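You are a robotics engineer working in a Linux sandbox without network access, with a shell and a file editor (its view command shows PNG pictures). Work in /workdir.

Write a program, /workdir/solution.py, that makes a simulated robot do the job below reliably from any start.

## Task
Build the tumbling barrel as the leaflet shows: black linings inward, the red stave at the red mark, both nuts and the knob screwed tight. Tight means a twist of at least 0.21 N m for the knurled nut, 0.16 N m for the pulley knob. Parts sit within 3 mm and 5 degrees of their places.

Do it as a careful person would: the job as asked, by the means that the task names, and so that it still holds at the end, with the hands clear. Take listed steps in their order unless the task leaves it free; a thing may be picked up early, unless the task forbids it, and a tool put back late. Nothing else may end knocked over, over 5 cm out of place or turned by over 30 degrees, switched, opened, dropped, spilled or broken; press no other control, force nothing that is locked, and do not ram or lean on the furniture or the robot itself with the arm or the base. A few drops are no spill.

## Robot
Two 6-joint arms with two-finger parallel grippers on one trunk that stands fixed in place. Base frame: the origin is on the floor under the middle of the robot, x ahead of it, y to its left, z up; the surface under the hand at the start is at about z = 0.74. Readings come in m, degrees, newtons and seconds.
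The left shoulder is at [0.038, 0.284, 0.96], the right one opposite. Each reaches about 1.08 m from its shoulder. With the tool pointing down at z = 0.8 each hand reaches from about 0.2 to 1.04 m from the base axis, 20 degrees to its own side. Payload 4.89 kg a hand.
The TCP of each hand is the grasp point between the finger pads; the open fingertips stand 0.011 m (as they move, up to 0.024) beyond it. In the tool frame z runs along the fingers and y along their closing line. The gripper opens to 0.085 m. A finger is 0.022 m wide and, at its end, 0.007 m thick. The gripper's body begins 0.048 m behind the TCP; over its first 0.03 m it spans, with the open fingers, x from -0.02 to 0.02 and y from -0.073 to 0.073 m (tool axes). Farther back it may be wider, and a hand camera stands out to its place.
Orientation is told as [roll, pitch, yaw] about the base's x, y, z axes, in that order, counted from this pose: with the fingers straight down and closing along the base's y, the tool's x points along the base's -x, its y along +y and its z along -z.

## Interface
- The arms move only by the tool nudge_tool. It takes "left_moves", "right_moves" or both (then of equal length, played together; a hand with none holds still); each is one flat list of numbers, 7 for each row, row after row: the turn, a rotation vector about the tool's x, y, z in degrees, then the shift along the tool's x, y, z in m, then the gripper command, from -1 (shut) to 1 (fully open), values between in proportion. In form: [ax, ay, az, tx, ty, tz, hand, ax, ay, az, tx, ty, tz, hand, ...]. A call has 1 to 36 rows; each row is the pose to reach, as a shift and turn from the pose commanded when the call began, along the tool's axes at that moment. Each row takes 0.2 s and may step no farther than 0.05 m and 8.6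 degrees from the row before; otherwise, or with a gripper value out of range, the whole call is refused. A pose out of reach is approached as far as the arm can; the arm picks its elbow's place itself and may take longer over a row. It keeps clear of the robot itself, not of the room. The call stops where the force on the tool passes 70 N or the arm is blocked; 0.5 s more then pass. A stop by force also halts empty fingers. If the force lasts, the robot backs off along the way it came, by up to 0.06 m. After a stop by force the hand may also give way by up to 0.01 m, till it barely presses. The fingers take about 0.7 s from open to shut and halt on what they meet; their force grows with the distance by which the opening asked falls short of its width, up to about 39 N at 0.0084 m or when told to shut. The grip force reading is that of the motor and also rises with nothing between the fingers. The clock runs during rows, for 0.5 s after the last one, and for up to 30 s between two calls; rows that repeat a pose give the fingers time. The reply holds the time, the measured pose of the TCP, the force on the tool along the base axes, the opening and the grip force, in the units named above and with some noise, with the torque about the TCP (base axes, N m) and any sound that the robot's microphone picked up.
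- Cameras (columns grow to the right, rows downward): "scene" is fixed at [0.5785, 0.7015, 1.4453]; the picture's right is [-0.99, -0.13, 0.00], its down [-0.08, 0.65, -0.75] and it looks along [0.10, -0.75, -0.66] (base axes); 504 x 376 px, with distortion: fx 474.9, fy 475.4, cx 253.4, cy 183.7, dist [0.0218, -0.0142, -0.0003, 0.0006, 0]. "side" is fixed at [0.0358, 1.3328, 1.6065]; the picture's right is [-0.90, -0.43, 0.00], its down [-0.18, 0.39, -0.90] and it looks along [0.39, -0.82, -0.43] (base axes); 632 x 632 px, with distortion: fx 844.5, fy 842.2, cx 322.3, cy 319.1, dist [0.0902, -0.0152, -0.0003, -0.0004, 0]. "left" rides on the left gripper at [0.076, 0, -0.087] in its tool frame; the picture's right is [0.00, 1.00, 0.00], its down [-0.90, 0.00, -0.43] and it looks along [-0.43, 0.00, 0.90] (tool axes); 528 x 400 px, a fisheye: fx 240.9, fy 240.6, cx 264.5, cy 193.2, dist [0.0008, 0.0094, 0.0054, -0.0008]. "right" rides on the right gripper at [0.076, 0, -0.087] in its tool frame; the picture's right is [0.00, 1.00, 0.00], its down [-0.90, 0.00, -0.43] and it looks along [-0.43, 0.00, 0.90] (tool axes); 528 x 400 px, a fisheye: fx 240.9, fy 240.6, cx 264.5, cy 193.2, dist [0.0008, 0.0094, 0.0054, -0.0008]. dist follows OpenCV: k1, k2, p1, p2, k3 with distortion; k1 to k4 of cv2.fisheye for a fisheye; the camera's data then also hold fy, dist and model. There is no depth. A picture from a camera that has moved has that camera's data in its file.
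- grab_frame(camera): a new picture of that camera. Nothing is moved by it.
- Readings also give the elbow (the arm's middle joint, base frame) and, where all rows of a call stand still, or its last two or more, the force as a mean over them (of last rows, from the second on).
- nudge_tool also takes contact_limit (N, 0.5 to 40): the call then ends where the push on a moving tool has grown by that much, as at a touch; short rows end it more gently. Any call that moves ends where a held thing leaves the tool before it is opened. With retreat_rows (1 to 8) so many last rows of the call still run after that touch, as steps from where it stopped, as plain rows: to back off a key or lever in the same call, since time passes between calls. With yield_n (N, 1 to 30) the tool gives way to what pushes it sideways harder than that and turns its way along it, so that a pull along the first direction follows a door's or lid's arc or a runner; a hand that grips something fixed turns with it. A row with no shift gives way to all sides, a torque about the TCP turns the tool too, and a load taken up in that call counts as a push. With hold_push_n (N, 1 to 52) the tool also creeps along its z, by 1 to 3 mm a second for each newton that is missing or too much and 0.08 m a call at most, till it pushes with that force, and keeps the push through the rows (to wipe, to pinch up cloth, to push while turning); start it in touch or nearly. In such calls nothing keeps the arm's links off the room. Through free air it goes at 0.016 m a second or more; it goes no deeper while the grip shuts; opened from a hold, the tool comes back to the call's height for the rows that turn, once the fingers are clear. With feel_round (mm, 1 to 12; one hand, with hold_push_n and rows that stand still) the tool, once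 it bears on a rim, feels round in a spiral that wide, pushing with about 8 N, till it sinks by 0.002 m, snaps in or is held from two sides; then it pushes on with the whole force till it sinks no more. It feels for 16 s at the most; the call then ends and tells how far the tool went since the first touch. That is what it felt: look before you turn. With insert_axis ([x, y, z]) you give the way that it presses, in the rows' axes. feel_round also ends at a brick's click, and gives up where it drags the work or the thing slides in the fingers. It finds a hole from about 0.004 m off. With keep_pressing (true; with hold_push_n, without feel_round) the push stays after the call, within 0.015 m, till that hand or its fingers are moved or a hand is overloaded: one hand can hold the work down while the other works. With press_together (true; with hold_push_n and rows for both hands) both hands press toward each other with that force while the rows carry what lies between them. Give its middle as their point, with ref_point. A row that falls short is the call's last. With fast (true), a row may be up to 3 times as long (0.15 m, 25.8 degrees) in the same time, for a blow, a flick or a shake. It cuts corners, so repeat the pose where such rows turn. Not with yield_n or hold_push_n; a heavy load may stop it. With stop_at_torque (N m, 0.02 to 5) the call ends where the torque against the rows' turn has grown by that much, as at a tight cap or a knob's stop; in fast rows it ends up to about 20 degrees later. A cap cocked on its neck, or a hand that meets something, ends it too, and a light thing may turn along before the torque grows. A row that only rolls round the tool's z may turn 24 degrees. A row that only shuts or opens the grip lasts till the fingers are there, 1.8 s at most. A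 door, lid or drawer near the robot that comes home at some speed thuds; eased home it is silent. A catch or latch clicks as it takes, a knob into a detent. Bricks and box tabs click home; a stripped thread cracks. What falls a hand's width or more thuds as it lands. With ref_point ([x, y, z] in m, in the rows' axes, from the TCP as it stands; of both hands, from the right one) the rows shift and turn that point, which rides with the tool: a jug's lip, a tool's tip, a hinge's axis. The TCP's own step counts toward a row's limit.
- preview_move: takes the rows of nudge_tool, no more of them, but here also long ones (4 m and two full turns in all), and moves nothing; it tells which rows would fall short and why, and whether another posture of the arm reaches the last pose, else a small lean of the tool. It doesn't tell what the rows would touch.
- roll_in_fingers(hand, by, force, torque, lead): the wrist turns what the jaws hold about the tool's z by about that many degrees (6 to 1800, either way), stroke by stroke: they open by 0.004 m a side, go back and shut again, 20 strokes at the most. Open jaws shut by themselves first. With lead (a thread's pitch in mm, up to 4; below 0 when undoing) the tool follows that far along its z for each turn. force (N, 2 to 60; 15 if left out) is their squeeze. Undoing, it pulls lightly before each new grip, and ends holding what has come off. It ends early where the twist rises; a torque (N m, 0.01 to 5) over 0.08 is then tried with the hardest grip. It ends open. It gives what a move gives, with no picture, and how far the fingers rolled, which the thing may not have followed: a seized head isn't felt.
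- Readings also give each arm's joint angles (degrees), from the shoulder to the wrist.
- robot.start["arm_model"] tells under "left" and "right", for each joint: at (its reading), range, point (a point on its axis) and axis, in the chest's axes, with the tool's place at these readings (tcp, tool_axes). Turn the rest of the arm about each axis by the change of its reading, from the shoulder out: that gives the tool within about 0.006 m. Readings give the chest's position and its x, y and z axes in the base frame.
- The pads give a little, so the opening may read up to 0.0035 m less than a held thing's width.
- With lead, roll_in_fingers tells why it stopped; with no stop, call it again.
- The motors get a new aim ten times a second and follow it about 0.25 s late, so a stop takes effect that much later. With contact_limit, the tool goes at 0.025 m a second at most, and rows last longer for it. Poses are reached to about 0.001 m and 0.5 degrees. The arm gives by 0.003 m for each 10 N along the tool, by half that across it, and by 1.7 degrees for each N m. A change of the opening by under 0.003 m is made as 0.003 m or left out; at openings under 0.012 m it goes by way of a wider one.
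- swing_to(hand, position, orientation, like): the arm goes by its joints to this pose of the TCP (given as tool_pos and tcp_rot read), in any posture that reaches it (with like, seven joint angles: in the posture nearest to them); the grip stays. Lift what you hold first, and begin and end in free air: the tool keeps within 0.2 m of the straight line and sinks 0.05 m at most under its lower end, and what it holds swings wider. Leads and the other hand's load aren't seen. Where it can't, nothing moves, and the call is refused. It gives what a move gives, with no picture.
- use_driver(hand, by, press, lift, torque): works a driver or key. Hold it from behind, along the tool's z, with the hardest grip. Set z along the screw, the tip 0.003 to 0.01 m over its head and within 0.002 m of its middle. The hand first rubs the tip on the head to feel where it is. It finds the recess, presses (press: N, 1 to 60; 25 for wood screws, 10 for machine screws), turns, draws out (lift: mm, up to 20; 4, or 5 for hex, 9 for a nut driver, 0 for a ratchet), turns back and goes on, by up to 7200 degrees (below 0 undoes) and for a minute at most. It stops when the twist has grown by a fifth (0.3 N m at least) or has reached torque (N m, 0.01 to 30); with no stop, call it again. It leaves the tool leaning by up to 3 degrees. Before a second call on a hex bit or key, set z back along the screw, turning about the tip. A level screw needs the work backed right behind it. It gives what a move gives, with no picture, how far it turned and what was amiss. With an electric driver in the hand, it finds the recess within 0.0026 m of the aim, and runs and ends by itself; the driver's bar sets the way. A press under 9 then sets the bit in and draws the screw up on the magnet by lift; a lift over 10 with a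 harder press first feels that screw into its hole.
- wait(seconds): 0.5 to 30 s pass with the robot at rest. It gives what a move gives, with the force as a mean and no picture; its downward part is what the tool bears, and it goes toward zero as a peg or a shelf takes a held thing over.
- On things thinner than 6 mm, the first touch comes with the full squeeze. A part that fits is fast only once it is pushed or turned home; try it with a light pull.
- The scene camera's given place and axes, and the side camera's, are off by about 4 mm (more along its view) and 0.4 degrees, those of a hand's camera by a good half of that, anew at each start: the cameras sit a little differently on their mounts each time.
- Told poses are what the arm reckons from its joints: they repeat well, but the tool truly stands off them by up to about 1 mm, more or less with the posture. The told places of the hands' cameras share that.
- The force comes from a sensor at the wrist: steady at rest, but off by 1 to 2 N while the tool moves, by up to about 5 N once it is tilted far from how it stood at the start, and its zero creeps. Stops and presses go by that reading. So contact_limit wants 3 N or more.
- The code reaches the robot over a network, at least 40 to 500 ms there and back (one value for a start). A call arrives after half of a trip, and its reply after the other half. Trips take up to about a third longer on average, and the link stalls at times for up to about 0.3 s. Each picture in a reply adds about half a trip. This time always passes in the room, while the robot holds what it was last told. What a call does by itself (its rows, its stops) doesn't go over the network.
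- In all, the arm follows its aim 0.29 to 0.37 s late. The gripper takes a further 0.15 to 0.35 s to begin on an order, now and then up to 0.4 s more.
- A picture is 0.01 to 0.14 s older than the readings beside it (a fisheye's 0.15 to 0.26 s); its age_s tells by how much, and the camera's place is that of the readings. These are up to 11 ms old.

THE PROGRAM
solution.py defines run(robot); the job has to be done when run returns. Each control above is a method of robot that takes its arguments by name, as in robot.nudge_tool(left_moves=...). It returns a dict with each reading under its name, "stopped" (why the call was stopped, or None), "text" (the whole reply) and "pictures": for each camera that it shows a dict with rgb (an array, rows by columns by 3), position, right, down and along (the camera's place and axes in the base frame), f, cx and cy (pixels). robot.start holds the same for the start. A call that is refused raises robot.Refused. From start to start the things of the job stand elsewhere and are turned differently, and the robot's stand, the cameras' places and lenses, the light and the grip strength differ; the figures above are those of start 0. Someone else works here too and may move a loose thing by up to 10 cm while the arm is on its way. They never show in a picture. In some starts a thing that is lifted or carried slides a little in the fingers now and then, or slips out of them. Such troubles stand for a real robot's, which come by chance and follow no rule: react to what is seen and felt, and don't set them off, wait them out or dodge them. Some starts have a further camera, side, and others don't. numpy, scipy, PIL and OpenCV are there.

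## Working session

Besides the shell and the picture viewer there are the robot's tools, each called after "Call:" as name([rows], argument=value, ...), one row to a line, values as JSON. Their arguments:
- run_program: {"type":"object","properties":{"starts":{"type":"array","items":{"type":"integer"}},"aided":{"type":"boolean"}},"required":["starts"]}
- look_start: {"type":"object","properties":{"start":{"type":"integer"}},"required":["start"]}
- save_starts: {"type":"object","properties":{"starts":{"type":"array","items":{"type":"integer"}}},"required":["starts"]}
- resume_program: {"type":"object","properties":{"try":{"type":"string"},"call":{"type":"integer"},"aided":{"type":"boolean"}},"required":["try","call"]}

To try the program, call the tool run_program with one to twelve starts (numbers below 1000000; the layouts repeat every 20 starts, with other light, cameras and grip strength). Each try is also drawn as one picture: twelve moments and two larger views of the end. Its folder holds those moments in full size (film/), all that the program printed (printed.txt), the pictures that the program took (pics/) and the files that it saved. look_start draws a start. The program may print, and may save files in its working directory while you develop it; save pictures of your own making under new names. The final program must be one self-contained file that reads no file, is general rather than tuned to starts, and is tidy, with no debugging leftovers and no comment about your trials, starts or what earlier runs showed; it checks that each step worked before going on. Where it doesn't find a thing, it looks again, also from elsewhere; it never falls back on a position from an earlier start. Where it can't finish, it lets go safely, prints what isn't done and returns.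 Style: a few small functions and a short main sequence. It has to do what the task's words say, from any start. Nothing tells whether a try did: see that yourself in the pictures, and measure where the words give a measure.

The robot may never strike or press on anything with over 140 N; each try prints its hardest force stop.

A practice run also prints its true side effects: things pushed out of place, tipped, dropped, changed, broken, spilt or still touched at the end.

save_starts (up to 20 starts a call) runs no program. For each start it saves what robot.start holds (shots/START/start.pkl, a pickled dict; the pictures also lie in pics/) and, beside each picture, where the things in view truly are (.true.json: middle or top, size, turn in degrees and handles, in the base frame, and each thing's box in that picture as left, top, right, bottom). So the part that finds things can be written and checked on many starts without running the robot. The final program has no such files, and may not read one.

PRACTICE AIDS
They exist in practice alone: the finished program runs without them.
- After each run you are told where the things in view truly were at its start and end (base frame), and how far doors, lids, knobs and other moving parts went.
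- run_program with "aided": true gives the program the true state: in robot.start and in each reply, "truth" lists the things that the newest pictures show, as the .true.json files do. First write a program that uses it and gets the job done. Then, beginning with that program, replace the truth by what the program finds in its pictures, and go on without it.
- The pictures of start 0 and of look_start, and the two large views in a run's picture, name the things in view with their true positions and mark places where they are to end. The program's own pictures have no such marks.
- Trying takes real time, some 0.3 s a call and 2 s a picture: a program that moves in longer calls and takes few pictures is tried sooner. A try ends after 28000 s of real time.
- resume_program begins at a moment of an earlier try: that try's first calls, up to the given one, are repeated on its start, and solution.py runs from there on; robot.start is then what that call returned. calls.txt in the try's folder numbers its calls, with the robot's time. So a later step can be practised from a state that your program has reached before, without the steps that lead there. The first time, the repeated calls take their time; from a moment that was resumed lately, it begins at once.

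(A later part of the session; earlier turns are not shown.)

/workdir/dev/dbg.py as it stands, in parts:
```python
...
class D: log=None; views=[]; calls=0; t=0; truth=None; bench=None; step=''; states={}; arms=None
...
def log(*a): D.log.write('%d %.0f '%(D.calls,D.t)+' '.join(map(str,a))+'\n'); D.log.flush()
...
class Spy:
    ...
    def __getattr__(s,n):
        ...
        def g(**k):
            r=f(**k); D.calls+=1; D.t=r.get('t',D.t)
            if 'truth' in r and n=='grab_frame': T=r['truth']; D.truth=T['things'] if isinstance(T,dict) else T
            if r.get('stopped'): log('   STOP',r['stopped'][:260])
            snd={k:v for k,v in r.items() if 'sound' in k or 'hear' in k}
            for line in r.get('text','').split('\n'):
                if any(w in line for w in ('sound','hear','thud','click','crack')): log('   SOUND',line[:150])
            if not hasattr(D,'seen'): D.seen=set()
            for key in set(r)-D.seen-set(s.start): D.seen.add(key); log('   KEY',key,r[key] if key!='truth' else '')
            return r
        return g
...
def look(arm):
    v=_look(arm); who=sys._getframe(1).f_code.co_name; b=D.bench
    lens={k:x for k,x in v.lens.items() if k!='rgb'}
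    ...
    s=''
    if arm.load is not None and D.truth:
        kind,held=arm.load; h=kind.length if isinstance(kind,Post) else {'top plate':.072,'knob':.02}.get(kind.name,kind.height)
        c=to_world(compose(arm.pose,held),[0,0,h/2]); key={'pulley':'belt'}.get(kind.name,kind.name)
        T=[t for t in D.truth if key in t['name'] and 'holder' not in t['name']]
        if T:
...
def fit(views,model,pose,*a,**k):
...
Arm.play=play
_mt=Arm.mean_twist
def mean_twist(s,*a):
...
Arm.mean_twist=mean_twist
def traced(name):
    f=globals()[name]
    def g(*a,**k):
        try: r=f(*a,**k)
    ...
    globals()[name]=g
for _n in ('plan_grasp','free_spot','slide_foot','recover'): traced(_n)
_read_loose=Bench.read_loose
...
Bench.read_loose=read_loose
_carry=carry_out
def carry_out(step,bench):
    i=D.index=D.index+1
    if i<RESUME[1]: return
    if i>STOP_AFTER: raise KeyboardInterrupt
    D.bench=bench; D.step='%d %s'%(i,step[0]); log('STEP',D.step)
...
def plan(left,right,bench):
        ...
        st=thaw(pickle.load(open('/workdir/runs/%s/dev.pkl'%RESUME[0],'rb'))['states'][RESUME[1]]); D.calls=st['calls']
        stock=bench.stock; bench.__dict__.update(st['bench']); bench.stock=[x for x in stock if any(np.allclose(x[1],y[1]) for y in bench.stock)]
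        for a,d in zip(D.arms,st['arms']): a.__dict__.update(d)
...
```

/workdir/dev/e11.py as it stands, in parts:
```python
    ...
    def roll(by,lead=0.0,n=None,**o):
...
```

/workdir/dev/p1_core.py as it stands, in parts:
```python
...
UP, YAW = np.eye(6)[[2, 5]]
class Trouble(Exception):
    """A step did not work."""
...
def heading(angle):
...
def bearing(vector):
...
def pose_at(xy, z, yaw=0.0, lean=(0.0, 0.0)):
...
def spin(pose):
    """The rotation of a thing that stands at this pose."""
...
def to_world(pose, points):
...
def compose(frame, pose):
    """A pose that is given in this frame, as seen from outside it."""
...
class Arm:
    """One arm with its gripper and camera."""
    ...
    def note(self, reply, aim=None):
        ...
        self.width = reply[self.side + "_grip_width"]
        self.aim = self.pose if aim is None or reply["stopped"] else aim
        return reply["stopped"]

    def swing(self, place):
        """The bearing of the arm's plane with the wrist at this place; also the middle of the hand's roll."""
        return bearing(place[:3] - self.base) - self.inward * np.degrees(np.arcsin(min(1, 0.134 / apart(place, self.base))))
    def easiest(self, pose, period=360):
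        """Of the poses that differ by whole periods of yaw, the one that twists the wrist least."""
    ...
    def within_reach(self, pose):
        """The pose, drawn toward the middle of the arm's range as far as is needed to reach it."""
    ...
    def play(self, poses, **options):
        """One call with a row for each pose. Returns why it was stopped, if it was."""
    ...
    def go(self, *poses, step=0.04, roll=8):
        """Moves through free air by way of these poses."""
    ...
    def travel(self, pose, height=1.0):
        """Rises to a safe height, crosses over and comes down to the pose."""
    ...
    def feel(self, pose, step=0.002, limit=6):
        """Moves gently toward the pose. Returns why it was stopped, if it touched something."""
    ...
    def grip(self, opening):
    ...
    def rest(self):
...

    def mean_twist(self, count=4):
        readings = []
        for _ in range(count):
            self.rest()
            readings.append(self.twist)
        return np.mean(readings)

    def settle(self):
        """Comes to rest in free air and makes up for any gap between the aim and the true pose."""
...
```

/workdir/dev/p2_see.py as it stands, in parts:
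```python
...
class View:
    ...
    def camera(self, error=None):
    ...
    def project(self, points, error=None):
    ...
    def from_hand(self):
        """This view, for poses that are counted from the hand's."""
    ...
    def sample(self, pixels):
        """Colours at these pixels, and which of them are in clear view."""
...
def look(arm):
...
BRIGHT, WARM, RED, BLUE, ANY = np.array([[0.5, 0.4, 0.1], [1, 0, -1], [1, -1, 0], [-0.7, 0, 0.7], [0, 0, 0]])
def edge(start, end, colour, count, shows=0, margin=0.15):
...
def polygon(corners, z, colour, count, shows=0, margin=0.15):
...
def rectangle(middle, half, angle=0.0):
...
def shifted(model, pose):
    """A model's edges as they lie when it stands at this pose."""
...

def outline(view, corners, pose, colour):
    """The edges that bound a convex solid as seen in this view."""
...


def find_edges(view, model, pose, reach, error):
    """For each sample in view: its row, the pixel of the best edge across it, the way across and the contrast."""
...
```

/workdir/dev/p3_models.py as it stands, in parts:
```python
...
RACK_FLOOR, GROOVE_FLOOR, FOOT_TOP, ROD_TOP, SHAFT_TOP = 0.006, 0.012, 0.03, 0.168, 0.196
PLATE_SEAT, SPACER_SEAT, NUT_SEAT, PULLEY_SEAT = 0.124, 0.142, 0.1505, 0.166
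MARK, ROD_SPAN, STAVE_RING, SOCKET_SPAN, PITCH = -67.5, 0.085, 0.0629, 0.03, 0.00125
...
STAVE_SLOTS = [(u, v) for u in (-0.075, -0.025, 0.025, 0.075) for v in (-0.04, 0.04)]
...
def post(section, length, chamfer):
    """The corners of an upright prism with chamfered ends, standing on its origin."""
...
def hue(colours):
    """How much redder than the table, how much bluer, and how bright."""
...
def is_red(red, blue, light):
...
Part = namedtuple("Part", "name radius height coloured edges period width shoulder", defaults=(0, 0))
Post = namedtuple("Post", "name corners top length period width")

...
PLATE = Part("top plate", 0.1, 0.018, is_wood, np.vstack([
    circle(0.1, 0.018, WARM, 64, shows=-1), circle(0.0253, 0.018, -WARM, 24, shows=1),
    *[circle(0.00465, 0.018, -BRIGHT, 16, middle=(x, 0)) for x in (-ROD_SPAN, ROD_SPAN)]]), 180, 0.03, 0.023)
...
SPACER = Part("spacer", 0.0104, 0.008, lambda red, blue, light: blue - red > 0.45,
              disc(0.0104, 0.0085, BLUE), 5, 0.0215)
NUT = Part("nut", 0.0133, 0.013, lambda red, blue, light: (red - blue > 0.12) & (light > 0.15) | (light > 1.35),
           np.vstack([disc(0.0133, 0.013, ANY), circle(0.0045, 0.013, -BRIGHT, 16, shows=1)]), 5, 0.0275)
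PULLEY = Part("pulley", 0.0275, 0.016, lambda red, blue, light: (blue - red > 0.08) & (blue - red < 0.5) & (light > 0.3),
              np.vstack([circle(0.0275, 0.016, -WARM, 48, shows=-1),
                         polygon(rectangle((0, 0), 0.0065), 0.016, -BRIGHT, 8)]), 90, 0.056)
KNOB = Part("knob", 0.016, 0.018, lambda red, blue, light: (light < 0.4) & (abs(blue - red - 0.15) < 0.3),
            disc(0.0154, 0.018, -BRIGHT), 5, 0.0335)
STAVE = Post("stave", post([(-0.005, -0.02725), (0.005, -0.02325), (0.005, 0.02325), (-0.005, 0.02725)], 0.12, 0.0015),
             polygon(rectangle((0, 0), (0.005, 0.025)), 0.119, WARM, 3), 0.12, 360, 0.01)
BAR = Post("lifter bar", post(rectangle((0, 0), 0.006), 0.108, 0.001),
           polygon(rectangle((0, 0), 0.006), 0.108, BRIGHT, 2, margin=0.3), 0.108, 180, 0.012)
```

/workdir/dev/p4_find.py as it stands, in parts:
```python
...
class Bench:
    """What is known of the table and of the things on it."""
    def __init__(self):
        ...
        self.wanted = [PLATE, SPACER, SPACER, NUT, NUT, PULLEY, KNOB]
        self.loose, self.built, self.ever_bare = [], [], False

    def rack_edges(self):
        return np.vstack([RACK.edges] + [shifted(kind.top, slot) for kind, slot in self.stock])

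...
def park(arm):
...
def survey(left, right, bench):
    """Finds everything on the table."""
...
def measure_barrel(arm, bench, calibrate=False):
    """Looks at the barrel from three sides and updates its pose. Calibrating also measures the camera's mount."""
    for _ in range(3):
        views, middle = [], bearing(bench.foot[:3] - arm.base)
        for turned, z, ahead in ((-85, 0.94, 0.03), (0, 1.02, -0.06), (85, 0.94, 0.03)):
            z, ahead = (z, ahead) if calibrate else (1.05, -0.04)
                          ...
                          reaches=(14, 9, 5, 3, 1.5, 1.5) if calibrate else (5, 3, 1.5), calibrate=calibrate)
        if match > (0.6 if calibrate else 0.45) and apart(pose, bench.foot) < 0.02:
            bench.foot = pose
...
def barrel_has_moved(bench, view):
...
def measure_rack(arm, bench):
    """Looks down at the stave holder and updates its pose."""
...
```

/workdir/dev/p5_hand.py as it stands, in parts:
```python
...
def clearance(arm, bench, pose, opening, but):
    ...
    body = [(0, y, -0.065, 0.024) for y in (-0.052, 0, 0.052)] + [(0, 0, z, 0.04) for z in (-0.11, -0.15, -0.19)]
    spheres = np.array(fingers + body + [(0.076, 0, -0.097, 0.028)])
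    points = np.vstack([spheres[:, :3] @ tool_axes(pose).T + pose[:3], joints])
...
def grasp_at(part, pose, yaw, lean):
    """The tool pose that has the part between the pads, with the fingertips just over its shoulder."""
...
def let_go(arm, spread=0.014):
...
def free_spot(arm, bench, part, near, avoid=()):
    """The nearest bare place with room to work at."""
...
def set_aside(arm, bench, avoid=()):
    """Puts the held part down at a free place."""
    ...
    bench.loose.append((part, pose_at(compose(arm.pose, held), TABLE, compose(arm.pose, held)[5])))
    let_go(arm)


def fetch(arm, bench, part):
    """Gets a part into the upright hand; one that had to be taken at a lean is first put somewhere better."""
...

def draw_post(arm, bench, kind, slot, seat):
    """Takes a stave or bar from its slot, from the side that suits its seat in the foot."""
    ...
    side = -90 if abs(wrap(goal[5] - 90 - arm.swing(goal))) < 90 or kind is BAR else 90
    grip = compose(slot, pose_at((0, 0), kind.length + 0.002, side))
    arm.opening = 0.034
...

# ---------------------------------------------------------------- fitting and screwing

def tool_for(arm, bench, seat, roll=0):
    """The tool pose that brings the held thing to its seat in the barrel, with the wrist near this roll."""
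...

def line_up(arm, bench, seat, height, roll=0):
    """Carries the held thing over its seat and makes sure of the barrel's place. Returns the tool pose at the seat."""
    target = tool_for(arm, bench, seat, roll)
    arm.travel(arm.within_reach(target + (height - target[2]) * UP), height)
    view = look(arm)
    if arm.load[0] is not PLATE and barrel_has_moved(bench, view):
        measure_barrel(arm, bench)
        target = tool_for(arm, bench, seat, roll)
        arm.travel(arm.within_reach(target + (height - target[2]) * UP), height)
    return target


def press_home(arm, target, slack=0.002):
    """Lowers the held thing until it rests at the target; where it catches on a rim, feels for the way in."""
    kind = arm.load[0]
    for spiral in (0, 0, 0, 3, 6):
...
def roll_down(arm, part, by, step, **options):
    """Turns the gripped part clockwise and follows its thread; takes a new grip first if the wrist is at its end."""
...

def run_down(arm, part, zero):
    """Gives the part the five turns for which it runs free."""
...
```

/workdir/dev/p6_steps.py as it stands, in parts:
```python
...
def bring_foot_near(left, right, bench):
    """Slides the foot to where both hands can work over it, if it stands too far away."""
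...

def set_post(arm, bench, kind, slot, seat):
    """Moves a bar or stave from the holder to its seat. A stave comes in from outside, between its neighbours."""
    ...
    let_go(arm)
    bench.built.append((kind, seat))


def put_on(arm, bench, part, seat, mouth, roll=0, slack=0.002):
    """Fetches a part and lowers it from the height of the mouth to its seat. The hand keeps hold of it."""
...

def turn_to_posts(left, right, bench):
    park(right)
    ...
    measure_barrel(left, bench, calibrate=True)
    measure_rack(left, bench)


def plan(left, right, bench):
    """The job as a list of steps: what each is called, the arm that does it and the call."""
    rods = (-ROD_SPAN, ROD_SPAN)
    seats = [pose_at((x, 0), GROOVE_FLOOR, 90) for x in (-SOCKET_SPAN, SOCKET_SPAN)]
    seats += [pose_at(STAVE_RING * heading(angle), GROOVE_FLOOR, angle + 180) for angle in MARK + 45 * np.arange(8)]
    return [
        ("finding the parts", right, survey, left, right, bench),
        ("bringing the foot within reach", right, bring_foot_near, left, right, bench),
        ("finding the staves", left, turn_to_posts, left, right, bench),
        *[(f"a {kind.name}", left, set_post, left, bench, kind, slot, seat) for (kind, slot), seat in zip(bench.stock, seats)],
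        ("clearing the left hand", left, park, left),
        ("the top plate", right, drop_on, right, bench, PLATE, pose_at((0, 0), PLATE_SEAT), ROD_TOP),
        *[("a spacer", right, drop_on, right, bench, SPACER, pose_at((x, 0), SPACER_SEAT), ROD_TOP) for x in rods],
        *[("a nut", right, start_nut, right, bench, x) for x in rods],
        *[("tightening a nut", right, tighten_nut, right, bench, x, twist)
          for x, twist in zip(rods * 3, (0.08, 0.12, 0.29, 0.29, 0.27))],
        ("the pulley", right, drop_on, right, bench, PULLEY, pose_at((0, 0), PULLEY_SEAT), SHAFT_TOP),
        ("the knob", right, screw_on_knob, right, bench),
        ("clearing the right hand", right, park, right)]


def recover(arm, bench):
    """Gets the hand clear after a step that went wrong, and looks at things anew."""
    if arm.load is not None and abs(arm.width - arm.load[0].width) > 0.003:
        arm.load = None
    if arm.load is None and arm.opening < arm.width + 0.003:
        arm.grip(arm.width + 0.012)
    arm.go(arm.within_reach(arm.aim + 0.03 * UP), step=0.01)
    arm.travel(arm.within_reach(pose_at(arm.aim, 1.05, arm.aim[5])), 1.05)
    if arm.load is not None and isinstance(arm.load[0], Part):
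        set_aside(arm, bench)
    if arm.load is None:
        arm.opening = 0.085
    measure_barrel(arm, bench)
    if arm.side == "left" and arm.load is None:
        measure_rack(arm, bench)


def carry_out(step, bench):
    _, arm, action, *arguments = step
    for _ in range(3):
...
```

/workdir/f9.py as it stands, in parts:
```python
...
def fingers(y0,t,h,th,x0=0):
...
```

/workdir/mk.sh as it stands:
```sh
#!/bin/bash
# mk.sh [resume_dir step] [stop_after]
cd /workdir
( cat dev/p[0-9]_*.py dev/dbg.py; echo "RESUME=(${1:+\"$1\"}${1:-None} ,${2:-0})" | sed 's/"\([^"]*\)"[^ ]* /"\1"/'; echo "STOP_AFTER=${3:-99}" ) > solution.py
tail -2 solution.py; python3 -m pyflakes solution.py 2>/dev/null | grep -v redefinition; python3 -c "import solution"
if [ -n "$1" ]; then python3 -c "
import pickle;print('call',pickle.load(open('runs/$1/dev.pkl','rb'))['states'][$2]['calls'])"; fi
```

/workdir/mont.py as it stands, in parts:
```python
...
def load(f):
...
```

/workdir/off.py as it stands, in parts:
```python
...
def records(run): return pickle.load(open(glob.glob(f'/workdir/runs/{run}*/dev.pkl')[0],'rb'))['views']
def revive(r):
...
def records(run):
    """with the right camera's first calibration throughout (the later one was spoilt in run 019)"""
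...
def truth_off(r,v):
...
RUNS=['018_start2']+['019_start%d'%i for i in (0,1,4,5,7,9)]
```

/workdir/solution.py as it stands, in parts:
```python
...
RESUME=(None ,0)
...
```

View /workdir/v/a.png

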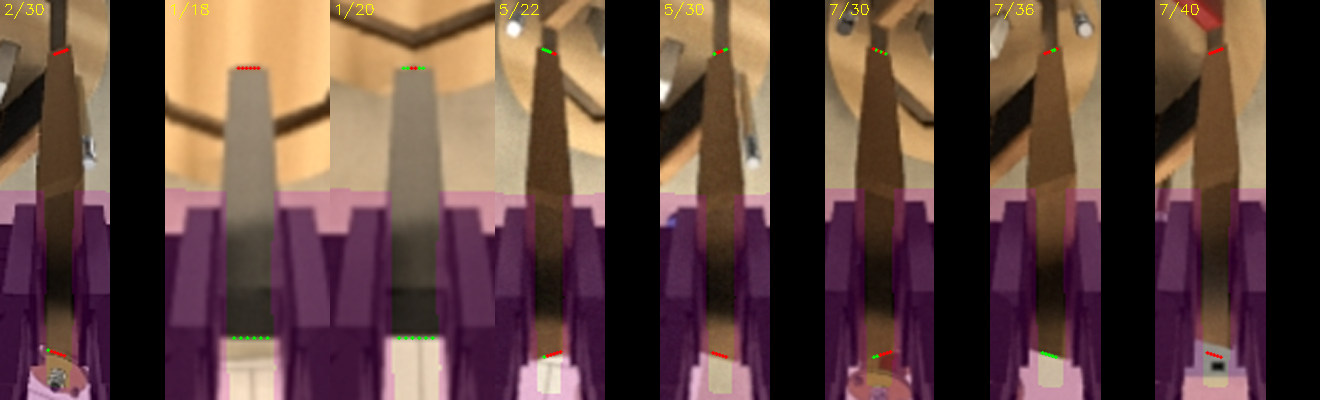

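```bash
cd /workdir && cat > f18.py <<'E'
from off import *
import collections
def ends(h,corners,pose):
    place, axes = h.camera()
    rays = (to_world(pose, corners) - place) @ axes
    ring = cv2.convexHull((rays[:, :2] / rays[:, 2:]).astype(np.float32), clockwise=True, returnPoints=False).ravel()
    E=[edge(corners[a], corners[b], ANY, 6, margin=0.25) for a,b in zip(ring,np.roll(ring,-1)) if abs((corners[a]-corners[b])@spin(pose)[1])>0.005]
    return np.vstack(E)
res=collections.defaultdict(list)
for run in RUNS:
    for r in records(run):
        if r['who']!='line_up': continue
        v,b=revive(r); kind,held=v.arm.load; h=v.from_hand()
        if isinstance(kind,Post):
            model=ends(h,kind.corners,held); model=model[model[:,2]>0.05]
        else: model=kind.edges
        p,m=fit([h],model,held,(0,),reaches=(7,3,1.5)); off=truth_off(r,v)
        s='%.1f(%.1f)'%((p-held)[0]*1000,m)
        if np.abs(off).max()>2 or abs(p-held)[0]>0.0018: s='**%s/%d %s%s**'%(run[-1],r['n'],s,off.round(1))
        res[kind.name].append(s)
for k,v in res.items(): print(k,*v)
E
python3 f18.py | sed 's/  */ /g;s/-0\.0\b/0/g;s/\b0\.0\b/0/g'
```

```text
lifter bar 0.2(1.0) 1.4(1.0) 0.7(1.0) 1.5(1.0) 0.3(1.0) -0.1(1.0) 0(1.0) 1.0(1.0) 1.0(1.0) 1.5(1.0) 1.1(1.0) -0.4(1.0) 1.1(1.0) 1.1(1.0)
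stave 1.3(1.0) 0.3(1.0) 1.3(1.0) **2/24 2.1(1.0)[ 1.1 -0.4 0.7]** -0.5(1.0) -0.1(1.0) 1.6(1.0) 0.3(1.0) 0.3(1.0) 0.3(1.0) -0.3(1.0) -0.1(1.0) -0.3(1.0) 1.2(1.0) -1.3(1.0) 1.4(1.0) -0.5(1.0) 1.0(1.0) 1.4(1.0) 0.2(1.0) 0(1.0) 0(1.0) **1/34 2.0(1.0)[ 1. -0.5 0.2]** 1.2(1.0) 0.2(1.0) 0.8(1.0) 0.7(1.0) 0.5(1.0) -0.5(1.0) -0.1(1.0) -0.5(1.0) -0.7(1.0) 1.3(1.0) 0.1(1.0) 1.1(1.0) 0.7(1.0) 1.4(1.0) 0(1.0) 1.5(1.0) 1.1(1.0) 0.1(1.0) 1.4(1.0) 1.2(0.5) -0.4(1.0) 0.8(1.0) 0.2(1.0) 0.6(1.0) **7/40 2.7(0.8)[ 0.2 -0.6 -3.8]** 0.9(1.0) -0.2(1.0) 1.5(1.0) 1.3(1.0) 1.1(1.0) 1.5(1.0) 0.3(1.0) 0.7(1.0)
top plate 0(0.5) -0.1(0.6) 0.2(0.5) 0.3(0.6) 0(0.7) -0.1(0.7) 0.1(0.5)
spacer -0.6(0.4) 0.4(0.4) -1.4(0.4) -0.2(0.7) 0.7(0.5) 1.1(0.5) **4/47 2.0(0.5)[-0.1 -0.4 3.2]** -0.1(0.8) 1.4(0.5) 0.6(0.8) 0.7(0.9) -0.5(0.8) -1.2(0.7) **9/45 -2.9(0.3)[-2.9 -0.3 0.6]**
nut 0.5(0.8) 0.3(0.8) 0.1(0.7) 0.7(0.7) 0.1(0.7) -0.3(0.8) 0.3(0.7) 0.4(0.7) 0.1(0.8) -0.5(0.7) -0.1(0.6) 0.4(0.7) 0.1(0.7)
pulley **2/69 2.0(0.3)[ 0. -0.5 0.7]** **2/74 1.8(0.3)[0.2 0.7 0.2]**
knob **2/76 2.1(0.4)[nan nan nan]**
```

```bash
cd /workdir && cat > f19.py <<'E'
import json,glob,numpy as np
for i in range(20):
    T=[]
    for f in glob.glob(f'shots/{i}/pics/*.true.json'):
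        for t in json.load(open(f))['things']:
            if not any(t['name']==u['name'] and np.allclose(t['centre'],u['centre'],atol=.002) for u in T): T.append(t)
    S=[t for t in T if 'stave' in t['name'] and 'holder' not in t['name']]; B=[t for t in T if 'bar' in t['name'].split()]
    c=np.mean([t['centre'][:2] for t in S],0); b=np.mean([t['centre'][:2] for t in B],0)-c
    a=np.arctan2(b[1],b[0]); 
    y=np.radians(S[0]['yaw']); v=np.array([np.cos(y),np.sin(y)]); v*=np.sign(v@b); u=np.array([v[1],-v[0]])
    red=[t for t in S if 'red' in t['name']]
    print(i,len(S),len(B),'red',[((np.array(t['centre'][:2])-c)@np.array([u,v]).T).round(3) for t in red],'yaws',sorted({round((t['yaw']-np.degrees(np.arctan2(v[1],v[0]))+90)%360-90) for t in S}),'rack yaw',round(np.degrees(np.arctan2(u[1],u[0]))))
E
python3 f19.py
```

```text
0 8 2 red [array([-0.076, -0.04 ])] yaws [0] rack yaw 13
1 8 2 red [array([-0.075, -0.039])] yaws [0] rack yaw -15
2 8 2 red [array([-0.075, -0.04 ])] yaws [0] rack yaw -17
3 8 2 red [array([-0.075, -0.039])] yaws [0] rack yaw -7
4 8 2 red [array([-0.075, -0.04 ])] yaws [0] rack yaw -15
5 8 2 red [array([-0.075, -0.04 ])] yaws [0] rack yaw 23
6 8 2 red [array([-0.075, -0.041])] yaws [0] rack yaw -15
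7 8 2 red [array([-0.075, -0.04 ])] yaws [0] rack yaw -31
8 8 2 red [array([-0.075, -0.04 ])] yaws [0] rack yaw -19
9 8 2 red [array([-0.075, -0.04 ])] yaws [0] rack yaw 11
10 8 2 red [array([-0.075, -0.04 ])] yaws [0] rack yaw 1
11 8 2 red [array([-0.075, -0.04 ])] yaws [0] rack yaw -8
12 8 2 red [array([-0.075, -0.04 ])] yaws [0] rack yaw 20
13 8 2 red [array([-0.075, -0.04 ])] yaws [0] rack yaw 23
14 8 2 red [array([-0.074, -0.041])] yaws [0] rack yaw 1
15 8 2 red [array([-0.075, -0.04 ])] yaws [0] rack yaw 24
16 8 2 red [array([-0.075, -0.04 ])] yaws [0] rack yaw -24
17 8 2 red [array([-0.075, -0.04 ])] yaws [0] rack yaw -6
18 8 2 red [array([-0.075, -0.041])] yaws [0] rack yaw 12
19 8 2 red [array([-0.075, -0.039])] yaws [0] rack yaw 3
```

```bash
cd /workdir && cp -r dev dev_019 && python3 - <<'E'
import re
def sub(f,a,b,n=1):
    s=open(f).read(); assert s.count(a)>=1,(f,a); open(f,'w').write(s.replace(a,b) if n==0 else s.replace(a,b,n))
f='dev/p1_core.py'
sub(f,'''        self.aim = self.pose if aim is None or reply["stopped"] else aim
        return reply["stopped"]
''','''        self.aim = self.pose if aim is None or reply["stopped"] else aim
        if self.load is not None and "left the tool" in (reply["stopped"] or ""):
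            raise Trouble(f"the {self.load[0].name} has slipped out of the fingers")
        return reply["stopped"]
''')
sub(f,'''    def mean_twist(self, count=4):
        readings = []
        for _ in range(count):
            self.rest()
            readings.append(self.twist)
        return np.mean(readings)

''','')
f='dev/p2_see.py'
s=open(f).read(); a=s.index('def outline('); b=s.index('def find_edges(')
s=s[:a]+'''def end_edges(view, corners, pose):
    """The level edges that bound a post in this view and lie along the fingers' closing line."""
    place, axes = view.camera()
    rays = (to_world(pose, corners) - place) @ axes
    ring = corners[cv2.convexHull((rays[:, :2] / rays[:, 2:]).astype(np.float32), returnPoints=False).ravel()]
    return np.vstack([edge(a, b, ANY, 6, margin=0.25) for a, b in zip(ring, np.roll(ring, -1, 0))
                      if abs((a - b) @ spin(pose)[1]) > 0.005])


'''+s[b:]
open(f,'w').write(s)
f='dev/p3_models.py'
sub(f,'Post = namedtuple("Post", "name corners top length period width")','Post = namedtuple("Post", "name radius height corners edges period width")')
sub(f,'''STAVE = Post("stave", post([(-0.005, -0.02725), (0.005, -0.02325), (0.005, 0.02325), (-0.005, 0.02725)], 0.12, 0.0015),
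             polygon(rectangle((0, 0), (0.005, 0.025)), 0.119, WARM, 3), 0.12, 360, 0.01)
BAR = Post("lifter bar", post(rectangle((0, 0), 0.006), 0.108, 0.001),
           polygon(rectangle((0, 0), 0.006), 0.108, BRIGHT, 2, margin=0.3), 0.108, 180, 0.012)''',
'''STAVE = Post("stave", 0.028, 0.12,
             post([(-0.005, -0.02725), (0.005, -0.02325), (0.005, 0.02325), (-0.005, 0.02725)], 0.12, 0.0015),
             polygon(rectangle((0, 0), (0.005, 0.025)), 0.119, WARM, 3), 360, 0.01)
BAR = Post("lifter bar", 0.009, 0.108, post(rectangle((0, 0), 0.006), 0.108, 0.001),
           polygon(rectangle((0, 0), 0.006), 0.108, BRIGHT, 2, margin=0.3), 180, 0.012)''')
f='dev/p4_find.py'
sub(f,'shifted(kind.top, slot)','shifted(kind.edges, slot)')
sub(f,'''    for _ in range(3):
        views, middle = [], bearing(bench.foot[:3] - arm.base)
''','''    if calibrate:
        arm.opening = 0.085
    for _ in range(3):
        views, middle = [], bearing(bench.foot[:3] - arm.base)
''')
sub(f,'match > (0.6 if calibrate else 0.45)','match > (0.6 if calibrate else 0.4)')
sub(f,'''    def rack_edges(self):''','''    def has(self, seat):
        return any(taken is seat for _, taken in self.built)

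    def rack_edges(self):''')
sub(f,'''        self.loose, self.built, self.ever_bare = [], [], False
''','''        self.loose, self.built, self.ever_bare, self.first_try = [], [], False, True
''')
s=open(f).read()
s+='''

def has_slid(view):
    """Whether the held thing has moved in the fingers."""
    kind, held = view.arm.load
    view, edges = view.from_hand(), kind.edges
    if isinstance(kind, Post):
        edges = end_edges(view, kind.corners, held)
        edges = edges[edges[:, 2] > kind.height / 2]
    return abs(fit([view], edges, held, (0,), (7, 3, 1.5))[0][0] - held[0]) > 0.0023
'''
open(f,'w').write(s)
f='dev/p5_hand.py'
sub(f,'[(0.076, 0, -0.097, 0.028)]','[(0.077, 0, -0.103, 0.03), (-0.04, 0, -0.105, 0.026)]')
sub(f,'kind.length + 0.002','kind.height + 0.002')
s=open(f).read(); a=s.index('def line_up('); b=s.index('def press_home(')
s=s[:a]+'''def line_up(arm, bench, seat, height, roll=0):
    """Carries the held thing over its seat and makes sure of the barrel's place. Returns the tool pose at the seat."""
    target = tool_for(arm, bench, seat, roll)
    arm.travel(arm.within_reach(target + (height - target[2]) * UP), height)
    view = look(arm)
    if bench.first_try and has_slid(view):
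        raise Trouble(f"the {arm.load[0].name} has slid in the fingers")
    if arm.load[0] is not PLATE and barrel_has_moved(bench, view):
        measure_barrel(arm, bench)
        target = tool_for(arm, bench, seat, roll)
        arm.travel(arm.within_reach(target + (height - target[2]) * UP), height)
    return target


'''+s[b:]
a=s.index('def run_down(')
s=s[:a]+'''def run_down(arm, part):
    """Gives the part the five turns for which it runs free, or fewer if it resists."""
    turned = 0
    while turned < 5 * 360 - 1 and arm.twist < 0.12:
        turned += roll_down(arm, part, 5 * 360 - turned, 23.5, stop_at_torque=0.15)


def tighten(arm, part, twist):
    """Turns the part on in small steps until it has twice resisted with this twist."""
    turned, felt = 0, 0
    while felt < 2:
        if turned > 8 * 360:
            raise Trouble(f"the {part.name} does not get tight")
        turned += roll_down(arm, part, 12 if arm.twist < 0.7 * twist else 4, 12)
        felt += arm.twist > twist
'''
a=s.index('# ---------------------------------------------------------------- fitting and screwing')
s=s[:a]+'''def measure_post(arm, bench):
    """Looks at the ends of the held stave or bar over bare table and notes how it sits in the fingers."""
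    kind, held = arm.load
    arm.travel(arm.within_reach(arm.easiest(pose_at(free_spot(arm, bench, kind, arm.aim), 0.92, arm.aim[5]))), 1.04)
    view = look(arm).from_hand()
    pose, match = fit([view], end_edges(view, kind.corners, held), held, (0, 2), (8, 3, 1.5))
    if match > 0.7 and np.linalg.norm(pose - held) < 0.01:
        arm.load = kind, pose


'''+s[a:]
open(f,'w').write(s)
f='dev/p6_steps.py'
s=open(f).read(); a=s.index('def put_on('); b=s.index('def turn_to_posts(')
s=s[:a]+'''def put_on(arm, bench, part, seat):
    """Fetches a part and lowers it over the rods or the shaft. A nut or knob is run down most of its thread."""
    mouth = SHAFT_TOP if part is PULLEY or part is KNOB else ROD_TOP
    thread = 6 * PITCH * (part is NUT or part is KNOB)
    if part is PLATE:
        measure_barrel(arm, bench)
    fetch(arm, bench, part)
    target = line_up(arm, bench, seat, 1.0, 150 * (thread > 0))
    arm.go(target + (mouth + 0.006 - seat[2]) * UP)
    arm.settle()
    press_home(arm, target + thread * UP)
    arm.load = None
    bench.wanted.remove(part)
    bench.built.append((part, seat))
    if thread:
        run_down(arm, part)
    let_go(arm)


def screw_home(arm, bench, part, seat, twist):
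    """Takes hold of a nut or knob on its thread and tightens it."""
    for _ in range(2):
        grasp = grasp_at(part, compose(bench.foot, seat), 0, 0) + seat[2] * UP
        grasp[5] = arm.swing(grasp) + 155
        arm.opening = part.width + 0.014
        arm.travel(arm.within_reach(grasp + 0.08 * UP), 0.99)
        if not barrel_has_moved(bench, look(arm)):
            break
        measure_barrel(arm, bench)
    arm.go(grasp + 0.03 * UP)
    arm.settle()
    if arm.feel(grasp, step=0.005, limit=8) or abs(arm.grip(0) - part.width) > 0.003:
        raise Trouble(f"the fingers missed the {part.name}")
    tighten(arm, part, twist)
    let_go(arm)


'''+s[b:]
a=s.index('def plan(')
s=s[:a]+'''def plan(left, right, bench):
    """The job as a list of steps: what each is called, the arm that does it, the seat that it fills and the call."""
    def fit_part(part, seat):
        return f"the {part.name}", right, seat, lambda: put_on(right, bench, part, seat)

    def fit_post(kind, seat):
        return f"a {kind.name}", left, seat, lambda: set_post(left, bench, kind, seat)

    def turn_tight(part, seat, twist):
        return f"tightening the {part.name}", right, None, lambda: screw_home(right, bench, part, seat, twist)

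    rods = (-ROD_SPAN, ROD_SPAN)
    nuts, knob = [pose_at((x, 0), NUT_SEAT) for x in rods], pose_at((0, 0), KNOB_SEAT)
    return [
        ("finding the parts", right, None, lambda: survey(left, right, bench)),
        ("bringing the foot within reach", right, None, lambda: bring_foot_near(left, right, bench)),
        ("finding the staves", left, None, lambda: turn_to_posts(left, right, bench)),
        *[fit_post(BAR, pose_at((x, 0), GROOVE_FLOOR, 90)) for x in (-SOCKET_SPAN, SOCKET_SPAN)],
        *[fit_post(STAVE, pose_at(STAVE_RING * heading(a), GROOVE_FLOOR, a + 180)) for a in MARK + 45 * np.arange(8)],
        ("clearing the left hand", left, None, lambda: park(left)),
        fit_part(PLATE, pose_at((0, 0), PLATE_SEAT)),
        *[fit_part(SPACER, pose_at((x, 0), SPACER_SEAT)) for x in rods],
        *[fit_part(NUT, seat) for seat in nuts],
        # By turns, since a nut that is tight on one side alone tips the top plate.
        *[turn_tight(NUT, seat, twist) for seat, twist in zip(nuts * 3, (0.085, 0.11, 0.29, 0.29, 0.27))],
        fit_part(PULLEY, pose_at((0, 0), PULLEY_SEAT)),
        fit_part(KNOB, knob),
        turn_tight(KNOB, knob, 0.24),
        ("clearing the right hand", right, None, lambda: park(right))]


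def get_clear(arm, bench):
    """Lifts the hand clear after a step that went wrong, and puts aside any small part that it holds."""
    arm.play([arm.aim] * 3)
    if arm.load is not None and abs(arm.width - arm.load[0].width) > 0.003:
        arm.load = None
    if arm.load is None and arm.opening < arm.width + 0.003:
        arm.grip(arm.width + 0.012)
    arm.go(arm.within_reach(arm.aim + 0.03 * UP), step=0.01)
    arm.travel(arm.within_reach(pose_at(arm.aim, 1.05, arm.aim[5])), 1.05)
    if arm.load is not None and isinstance(arm.load[0], Part):
        set_aside(arm, bench)


def recover(arm, bench):
    """Gets the hand clear and looks at things anew."""
    get_clear(arm, bench)
    if arm.load is None:
        arm.opening = 0.085
    else:
        measure_post(arm, bench)
    measure_barrel(arm, bench)
    if arm.side == "left" and arm.load is None and bench.stock:
        measure_rack(arm, bench)


def carry_out(step, bench):
    """Does a step, trying again where it goes wrong. Returns whether it is done."""
    name, arm, seat, action = step
    for attempt in range(6):
        bench.first_try = attempt == 0
        try:
            if attempt and bench.foot is not None:
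                recover(arm, bench)
            if not bench.has(seat):
                action()
            return True
        except (Trouble, arm.robot.Refused) as trouble:
            print(f"Trouble with {name}: {trouble}.")
    return False


def give_up(arm, bench):
    """Puts down what the hand holds and takes it out of the way."""
    for action in (lambda: get_clear(arm, bench), lambda: arm.load and set_aside(arm, bench), lambda: park(arm)):
        try:
            action()
        except (Trouble, arm.robot.Refused) as trouble:
            print(f"Trouble with clearing the hand: {trouble}.")


def run(robot):
    left, right, bench = Arm(robot, "left"), Arm(robot, "right"), Bench()
    steps = plan(left, right, bench)
    for index, step in enumerate(steps):
        if not carry_out(step, bench):
            give_up(step[1], bench)
            print(f"Not done: {', '.join(name for name, *_ in steps[index:])}.")
            return
    print("The barrel is built.")
'''
s=s.replace('''def set_post(arm, bench, kind, slot, seat):''','''def set_post(arm, bench, kind, seat):''').replace('draw_post(arm, bench, kind, slot, seat)','draw_post(arm, bench, *bench.stock[0], seat)')
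s=s.replace('''    let_go(arm)
    bench.built.append((kind, seat))''','''    bench.built.append((kind, seat))
    let_go(arm)''')
open(f,'w').write(s)
E
grep -n "KNOB_SEAT\|SHAFT_TOP" dev/p*.py; ./lg.sh 018_start2 24 25 150 | grep -E "feel|turn yaw" | sed -n '7,30p'; ./lg.sh 018_start2 17 17 150 | grep -E "feel|turn yaw"
```

```text
dev/p3_models.py:6:RACK_FLOOR, GROOVE_FLOOR, FOOT_TOP, ROD_TOP, SHAFT_TOP = 0.006, 0.012, 0.03, 0.168, 0.196
dev/p6_steps.py:64:    mouth = SHAFT_TOP if part is PULLEY or part is KNOB else ROD_TOP
dev/p6_steps.py:118:    nuts, knob = [pose_at((x, 0), NUT_SEAT) for x in rods], pose_at((0, 0), KNOB_SEAT)
605 1065 feel close_on [0 0.4 0|0.2 0.1 0.1] F [-1. 0.8 0.1] w 0.0784
615 1083 feel press_home [0.6 -0.1 4.1|0 0 0.3] F [-0.9 0.7 0.7] w 0.056
624 1096 feel close_on [-0.1 0.1 -0.4|0.1 -0.1 0] F [-1. 0.3 -0.3] w 0.0557
634 1115 feel press_home [1.5 -0.2 7.7|0.2 -0.2 0.1] F [ 1.5 -0.2 -1.3] w 0.0336
635 1116 feel press_home [0.4 0 4.0|0 -0.1 0] F [ 1.7 -0.8 0.2] w 0.0333
636 1120 turn yaw -139 z 952.2 T 0.02 F [ 2.7 4.3 -0.8] 0.0333
643 1135 turn yaw -139 z 951.0 T 0.01 F [-1.3 5.6 -0.3] 0.0333
648 1148 turn yaw -139 z 950.4 T 0.02 F [-1.5 6.8 1.8] 0.0339
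653 1161 turn yaw -139 z 949.1 T 0.02 F [-1.9 3.5 -0.4] 0.0333
658 1173 turn yaw -139 z 948.1 T 0.00 F [-1.6 3.5 0.5] 0.0336
663 1184 turn yaw -85 z 947.0 T 0.02 F [-6. 6.4 -0.1] 0.0339
664 1186 turn yaw -126 z 946.8 T 0.01 F [-2.6 3.2 -0.1] 0.0339
669 1194 turn yaw 131 z 946.9 T 0.04 F [-3. -2.4 0.6] 0.0339
670 1196 turn yaw 91 z 947.1 T 0.02 F [-6. -1.6 1.2] 0.0339
671 1197 turn yaw 51 z 946.7 T 0.02 F [-7.4 -3.7 1.2] 0.0339
672 1199 turn yaw 11 z 946.7 T 0.03 F [-7.8 -0.1 1.5] 0.0339
673 1200 turn yaw -29 z 946.4 T 0.01 F [-9. 2.9 1.2] 0.0339
674 1201 turn yaw -69 z 946.2 T 0.01 F [-6.2 5.5 0.6] 0.0339
675 1203 turn yaw -109 z 946.3 T 0.00 F [-4.3 4.2 -0.4] 0.0339
676 1204 turn yaw -139 z 946.1 T 0.26 F [-1.2 3.4 0.2] 0.0339
386 666 feel close_on [0.1 0.2 -0.3|-0.1 0.1 0] F [-0.6 0.1 -0.2] w 0.0496
394 682 feel press_home [0 -0.2 12.4|0 0.2 -0.1] F [-1.2 -0.1 -0.7] w 0.0277
395 684 feel press_home [-0.6 0 4.6|-0.1 0 0] F [-0.6 0.4 0.3] w 0.0277
396 689 turn yaw -131 z 921.9 T 0.03 F [-1.3 0.2 0.1] 0.0277
401 700 turn yaw -131 z 920.8 T 0.03 F [-0.9 0.2 -0.1] 0.028
408 714 turn yaw -131 z 919.5 T 0.01 F [-0.8 0.4 -0.2] 0.0272
413 725 turn yaw -131 z 918.4 T 0.01 F [-0.6 -0.2 -0.1] 0.0277
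420 738 turn yaw -131 z 917.3 T 0.01 F [-1.1 0.2 -0.2] 0.028
425 749 turn yaw -76 z 916.5 T 0.01 F [-0.6 -0.1 0.1] 0.0272
```

```bash
cd /workdir && sed -i 's/^PLATE_SEAT, SPACER_SEAT, NUT_SEAT, PULLEY_SEAT = 0.124, 0.142, 0.1505, 0.166/PLATE_SEAT, SPACER_SEAT, NUT_SEAT, PULLEY_SEAT, KNOB_SEAT = 0.124, 0.142, 0.1505, 0.166, 0.182/' dev/p3_models.py && cat > f20.py <<'E'
from off import *
for run in RUNS:
    R=records(run); views=[revive(r)[0] for r in R if r['who']=='overview' and r['step'].startswith('0')]
    b=revive(next(r for r in R if r['step'].startswith('1')))[1]
    out=[]
    for kind,slot in b.stock[2:]:
        s=''
        for y in (0,180):
            pose=compose(b.rack,slot+y*YAW)
            P=to_world(pose,[(0.005,y,z) for y in (-0.012,0,0.012) for z in (0.09,0.097,0.104)])
            def sq(v):
                ray=v.camera()[0]-P[4]; return ray@spin(pose)[:,0]/(ray@ray)*v.sample(v.project(P))[1].all()
            v=max(views,key=sq); c=np.median(v.sample(v.project(P))[0],0); red,blue,l=hue(c)
            s+=' %.1f:%.1f,%.1f,%.2f'%(sq(v),red,blue,l) if sq(v)>0.2 else ' -'
        out.append(s)
    print(run[-1],'|'.join(out))
E
python3 f20.py
```

```text
2  0.4:0.0,0.0,0.20 -| 0.3:-0.0,0.2,0.39 -| 0.3:0.2,-0.1,0.21 -| - 0.2:0.2,-0.2,0.38| - 0.6:0.3,-0.2,0.30| 1.2:0.1,0.0,0.13 0.7:0.3,-0.3,0.32| 1.2:-0.0,0.1,0.20 1.0:0.3,-0.3,0.33| 1.0:-0.0,0.1,0.21 1.1:0.3,-0.3,0.30
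0  0.8:0.1,0.1,0.13 1.1:1.0,-0.0,0.24| 0.8:0.0,0.1,0.14 1.3:0.3,-0.4,0.47| 0.4:0.1,-0.1,0.17 1.4:0.3,-0.3,0.32| 0.4:0.1,-0.0,0.16 1.5:0.3,-0.3,0.38| - 1.5:0.3,-0.4,0.28| - 1.6:0.3,-0.4,0.30| - 1.6:0.3,-0.3,0.37| - 1.6:0.3,-0.4,0.29
1  0.8:0.3,-0.1,0.17 1.3:1.1,-0.0,0.28| 0.8:0.2,-0.0,0.19 1.1:0.2,-0.3,0.70| 0.4:0.2,-0.0,0.23 1.5:0.3,-0.3,0.49| 0.3:0.3,-0.3,0.29 1.3:0.3,-0.3,0.54| - 1.6:0.3,-0.4,0.41| - 1.5:0.3,-0.4,0.46| - 1.6:0.3,-0.3,0.48| - 1.5:0.3,-0.4,0.42
4  1.0:0.2,0.0,0.14 1.2:1.1,-0.0,0.23| 0.9:0.1,-0.1,0.16 1.1:0.3,-0.3,0.56| 0.5:0.2,-0.0,0.19 1.4:0.3,-0.4,0.38| 0.5:0.2,-0.1,0.21 1.3:0.3,-0.3,0.44| - 1.6:0.3,-0.4,0.34| - 1.4:0.3,-0.4,0.37| - 1.6:0.3,-0.4,0.41| - 1.5:0.3,-0.4,0.35
5  - 1.3:1.0,-0.1,0.22| - 1.1:0.3,-0.4,0.49| - 1.4:0.3,-0.4,0.32| - 1.3:0.3,-0.3,0.36| 0.6:0.3,-0.2,0.24 1.5:0.4,-0.4,0.29| 0.5:0.3,-0.1,0.22 1.3:0.3,-0.4,0.31| - 1.4:0.2,-0.3,0.34| - 1.5:0.3,-0.3,0.26
7  1.1:0.2,0.0,0.14 0.8:1.0,-0.0,0.30| 1.0:0.1,-0.1,0.14 0.7:0.3,-0.3,0.65| 0.9:0.3,-0.1,0.16 1.1:0.3,-0.3,0.43| 0.7:0.3,-0.1,0.17 1.0:0.2,-0.3,0.53| 0.7:0.3,-0.3,0.30 1.4:0.3,-0.4,0.39| 0.5:0.3,-0.2,0.34 1.2:0.3,-0.3,0.43| 0.4:0.3,-0.2,0.67 1.5:0.3,-0.4,0.47| 0.3:0.2,-0.2,0.68 1.3:0.3,-0.4,0.41
9  - 1.0:0.9,-0.0,0.26| - 0.9:0.3,-0.3,0.50| 0.4:0.3,-0.2,0.24 1.3:0.3,-0.3,0.37| 0.3:0.4,-0.3,0.28 1.1:0.2,-0.3,0.45| 0.9:0.2,-0.0,0.13 1.1:0.3,-0.3,0.29| 0.9:0.1,0.0,0.14 1.3:0.3,-0.3,0.38| 0.4:0.2,-0.2,0.37 1.3:0.3,-0.3,0.37| 0.4:0.2,-0.2,0.40 1.4:0.3,-0.3,0.30
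```

```bash
cd /workdir && python3 - <<'E'
def sub(f,a,b):
    s=open(f).read(); assert s.count(a)>=1,(f,a); open(f,'w').write(s.replace(a,b,1))
f='dev/p4_find.py'
sub(f,'''

def has_slid(view):''','''

def read_staves(arm, bench):
    """Looks at the staves from one side. Puts the red one first and notes which way each black lining faces."""
    arm.travel(arm.within_reach(arm.easiest(compose(bench.rack, pose_at((-0.1, 0), 0.28)))))
    view = look(arm)

    def colour(slot, x, z):
        points = to_world(compose(bench.rack, slot), [(x, y, z) for y in np.linspace(-0.015, 0.015, 7)])
        return hue(np.median(view.sample(view.project(points))[0], 0))

    slots = sorted((pose_at(slot, RACK_FLOOR) for slot in STAVE_SLOTS), key=lambda slot: -colour(slot, 0, 0.12)[0])
    if not is_red(*colour(slots[0], 0, 0.12)):
        raise Trouble("the red stave is not to be seen")
    faces = [colour(slot, -0.005, 0.1) for slot in slots]
    bench.stock[2:] = [(STAVE, slot + 180 * YAW * (red - blue < 0.3)) for slot, (red, blue, _) in zip(slots, faces)]


def has_slid(view):''')
sub('dev/p6_steps.py','''    measure_rack(left, bench)


def plan''','''    measure_rack(left, bench)
    read_staves(left, bench)


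def plan''')
f='dev/dbg.py'
s=open(f).read()
a=s.index('_mt=Arm.mean_twist'); b=s.index('def traced(')
s=s[:a]+s[b:]
s=s.replace("kind.length if isinstance(kind,Post) else ","")
s=s.replace("""            if not hasattr(D,'seen'): D.seen=set()
            for key in set(r)-D.seen-set(s.start): D.seen.add(key); log('   KEY',key,r[key] if key!='truth' else '')
""","")
s=s.replace("if r.get('stopped'): log('   STOP',r['stopped'][:260])","if r.get('stopped') and 'changed by as much' not in r['stopped']: log('   STOP',r['stopped'][:200])")
s=s.replace("if i<RESUME[1]: return\n","if i<RESUME[1]: return True\n")
s=s.replace("stock=bench.stock; bench.__dict__.update(st['bench']); bench.stock=[x for x in stock if any(np.allclose(x[1],y[1]) for y in bench.stock)]","bench.__dict__.update(st['bench'])")
s=s.replace("('plan_grasp','free_spot','slide_foot','recover')","('plan_grasp','free_spot','slide_foot','recover','read_staves')")
s=s.replace("_carry=carry_out","""_print=print
def print(*a): _print(*a); D.log and log('PRINT',*a)
_rs=read_staves
def read_staves(arm,b): _rs(arm,b); log('  staves',[(round(s[0]*1000),round(s[1]*1000),round(s[5])) for k,s in b.stock[2:]])
_carry=carry_out""")
open(f,'w').write(s)
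E
./mk.sh
```

```text
RESUME=(None ,0)
STOP_AFTER=99
```

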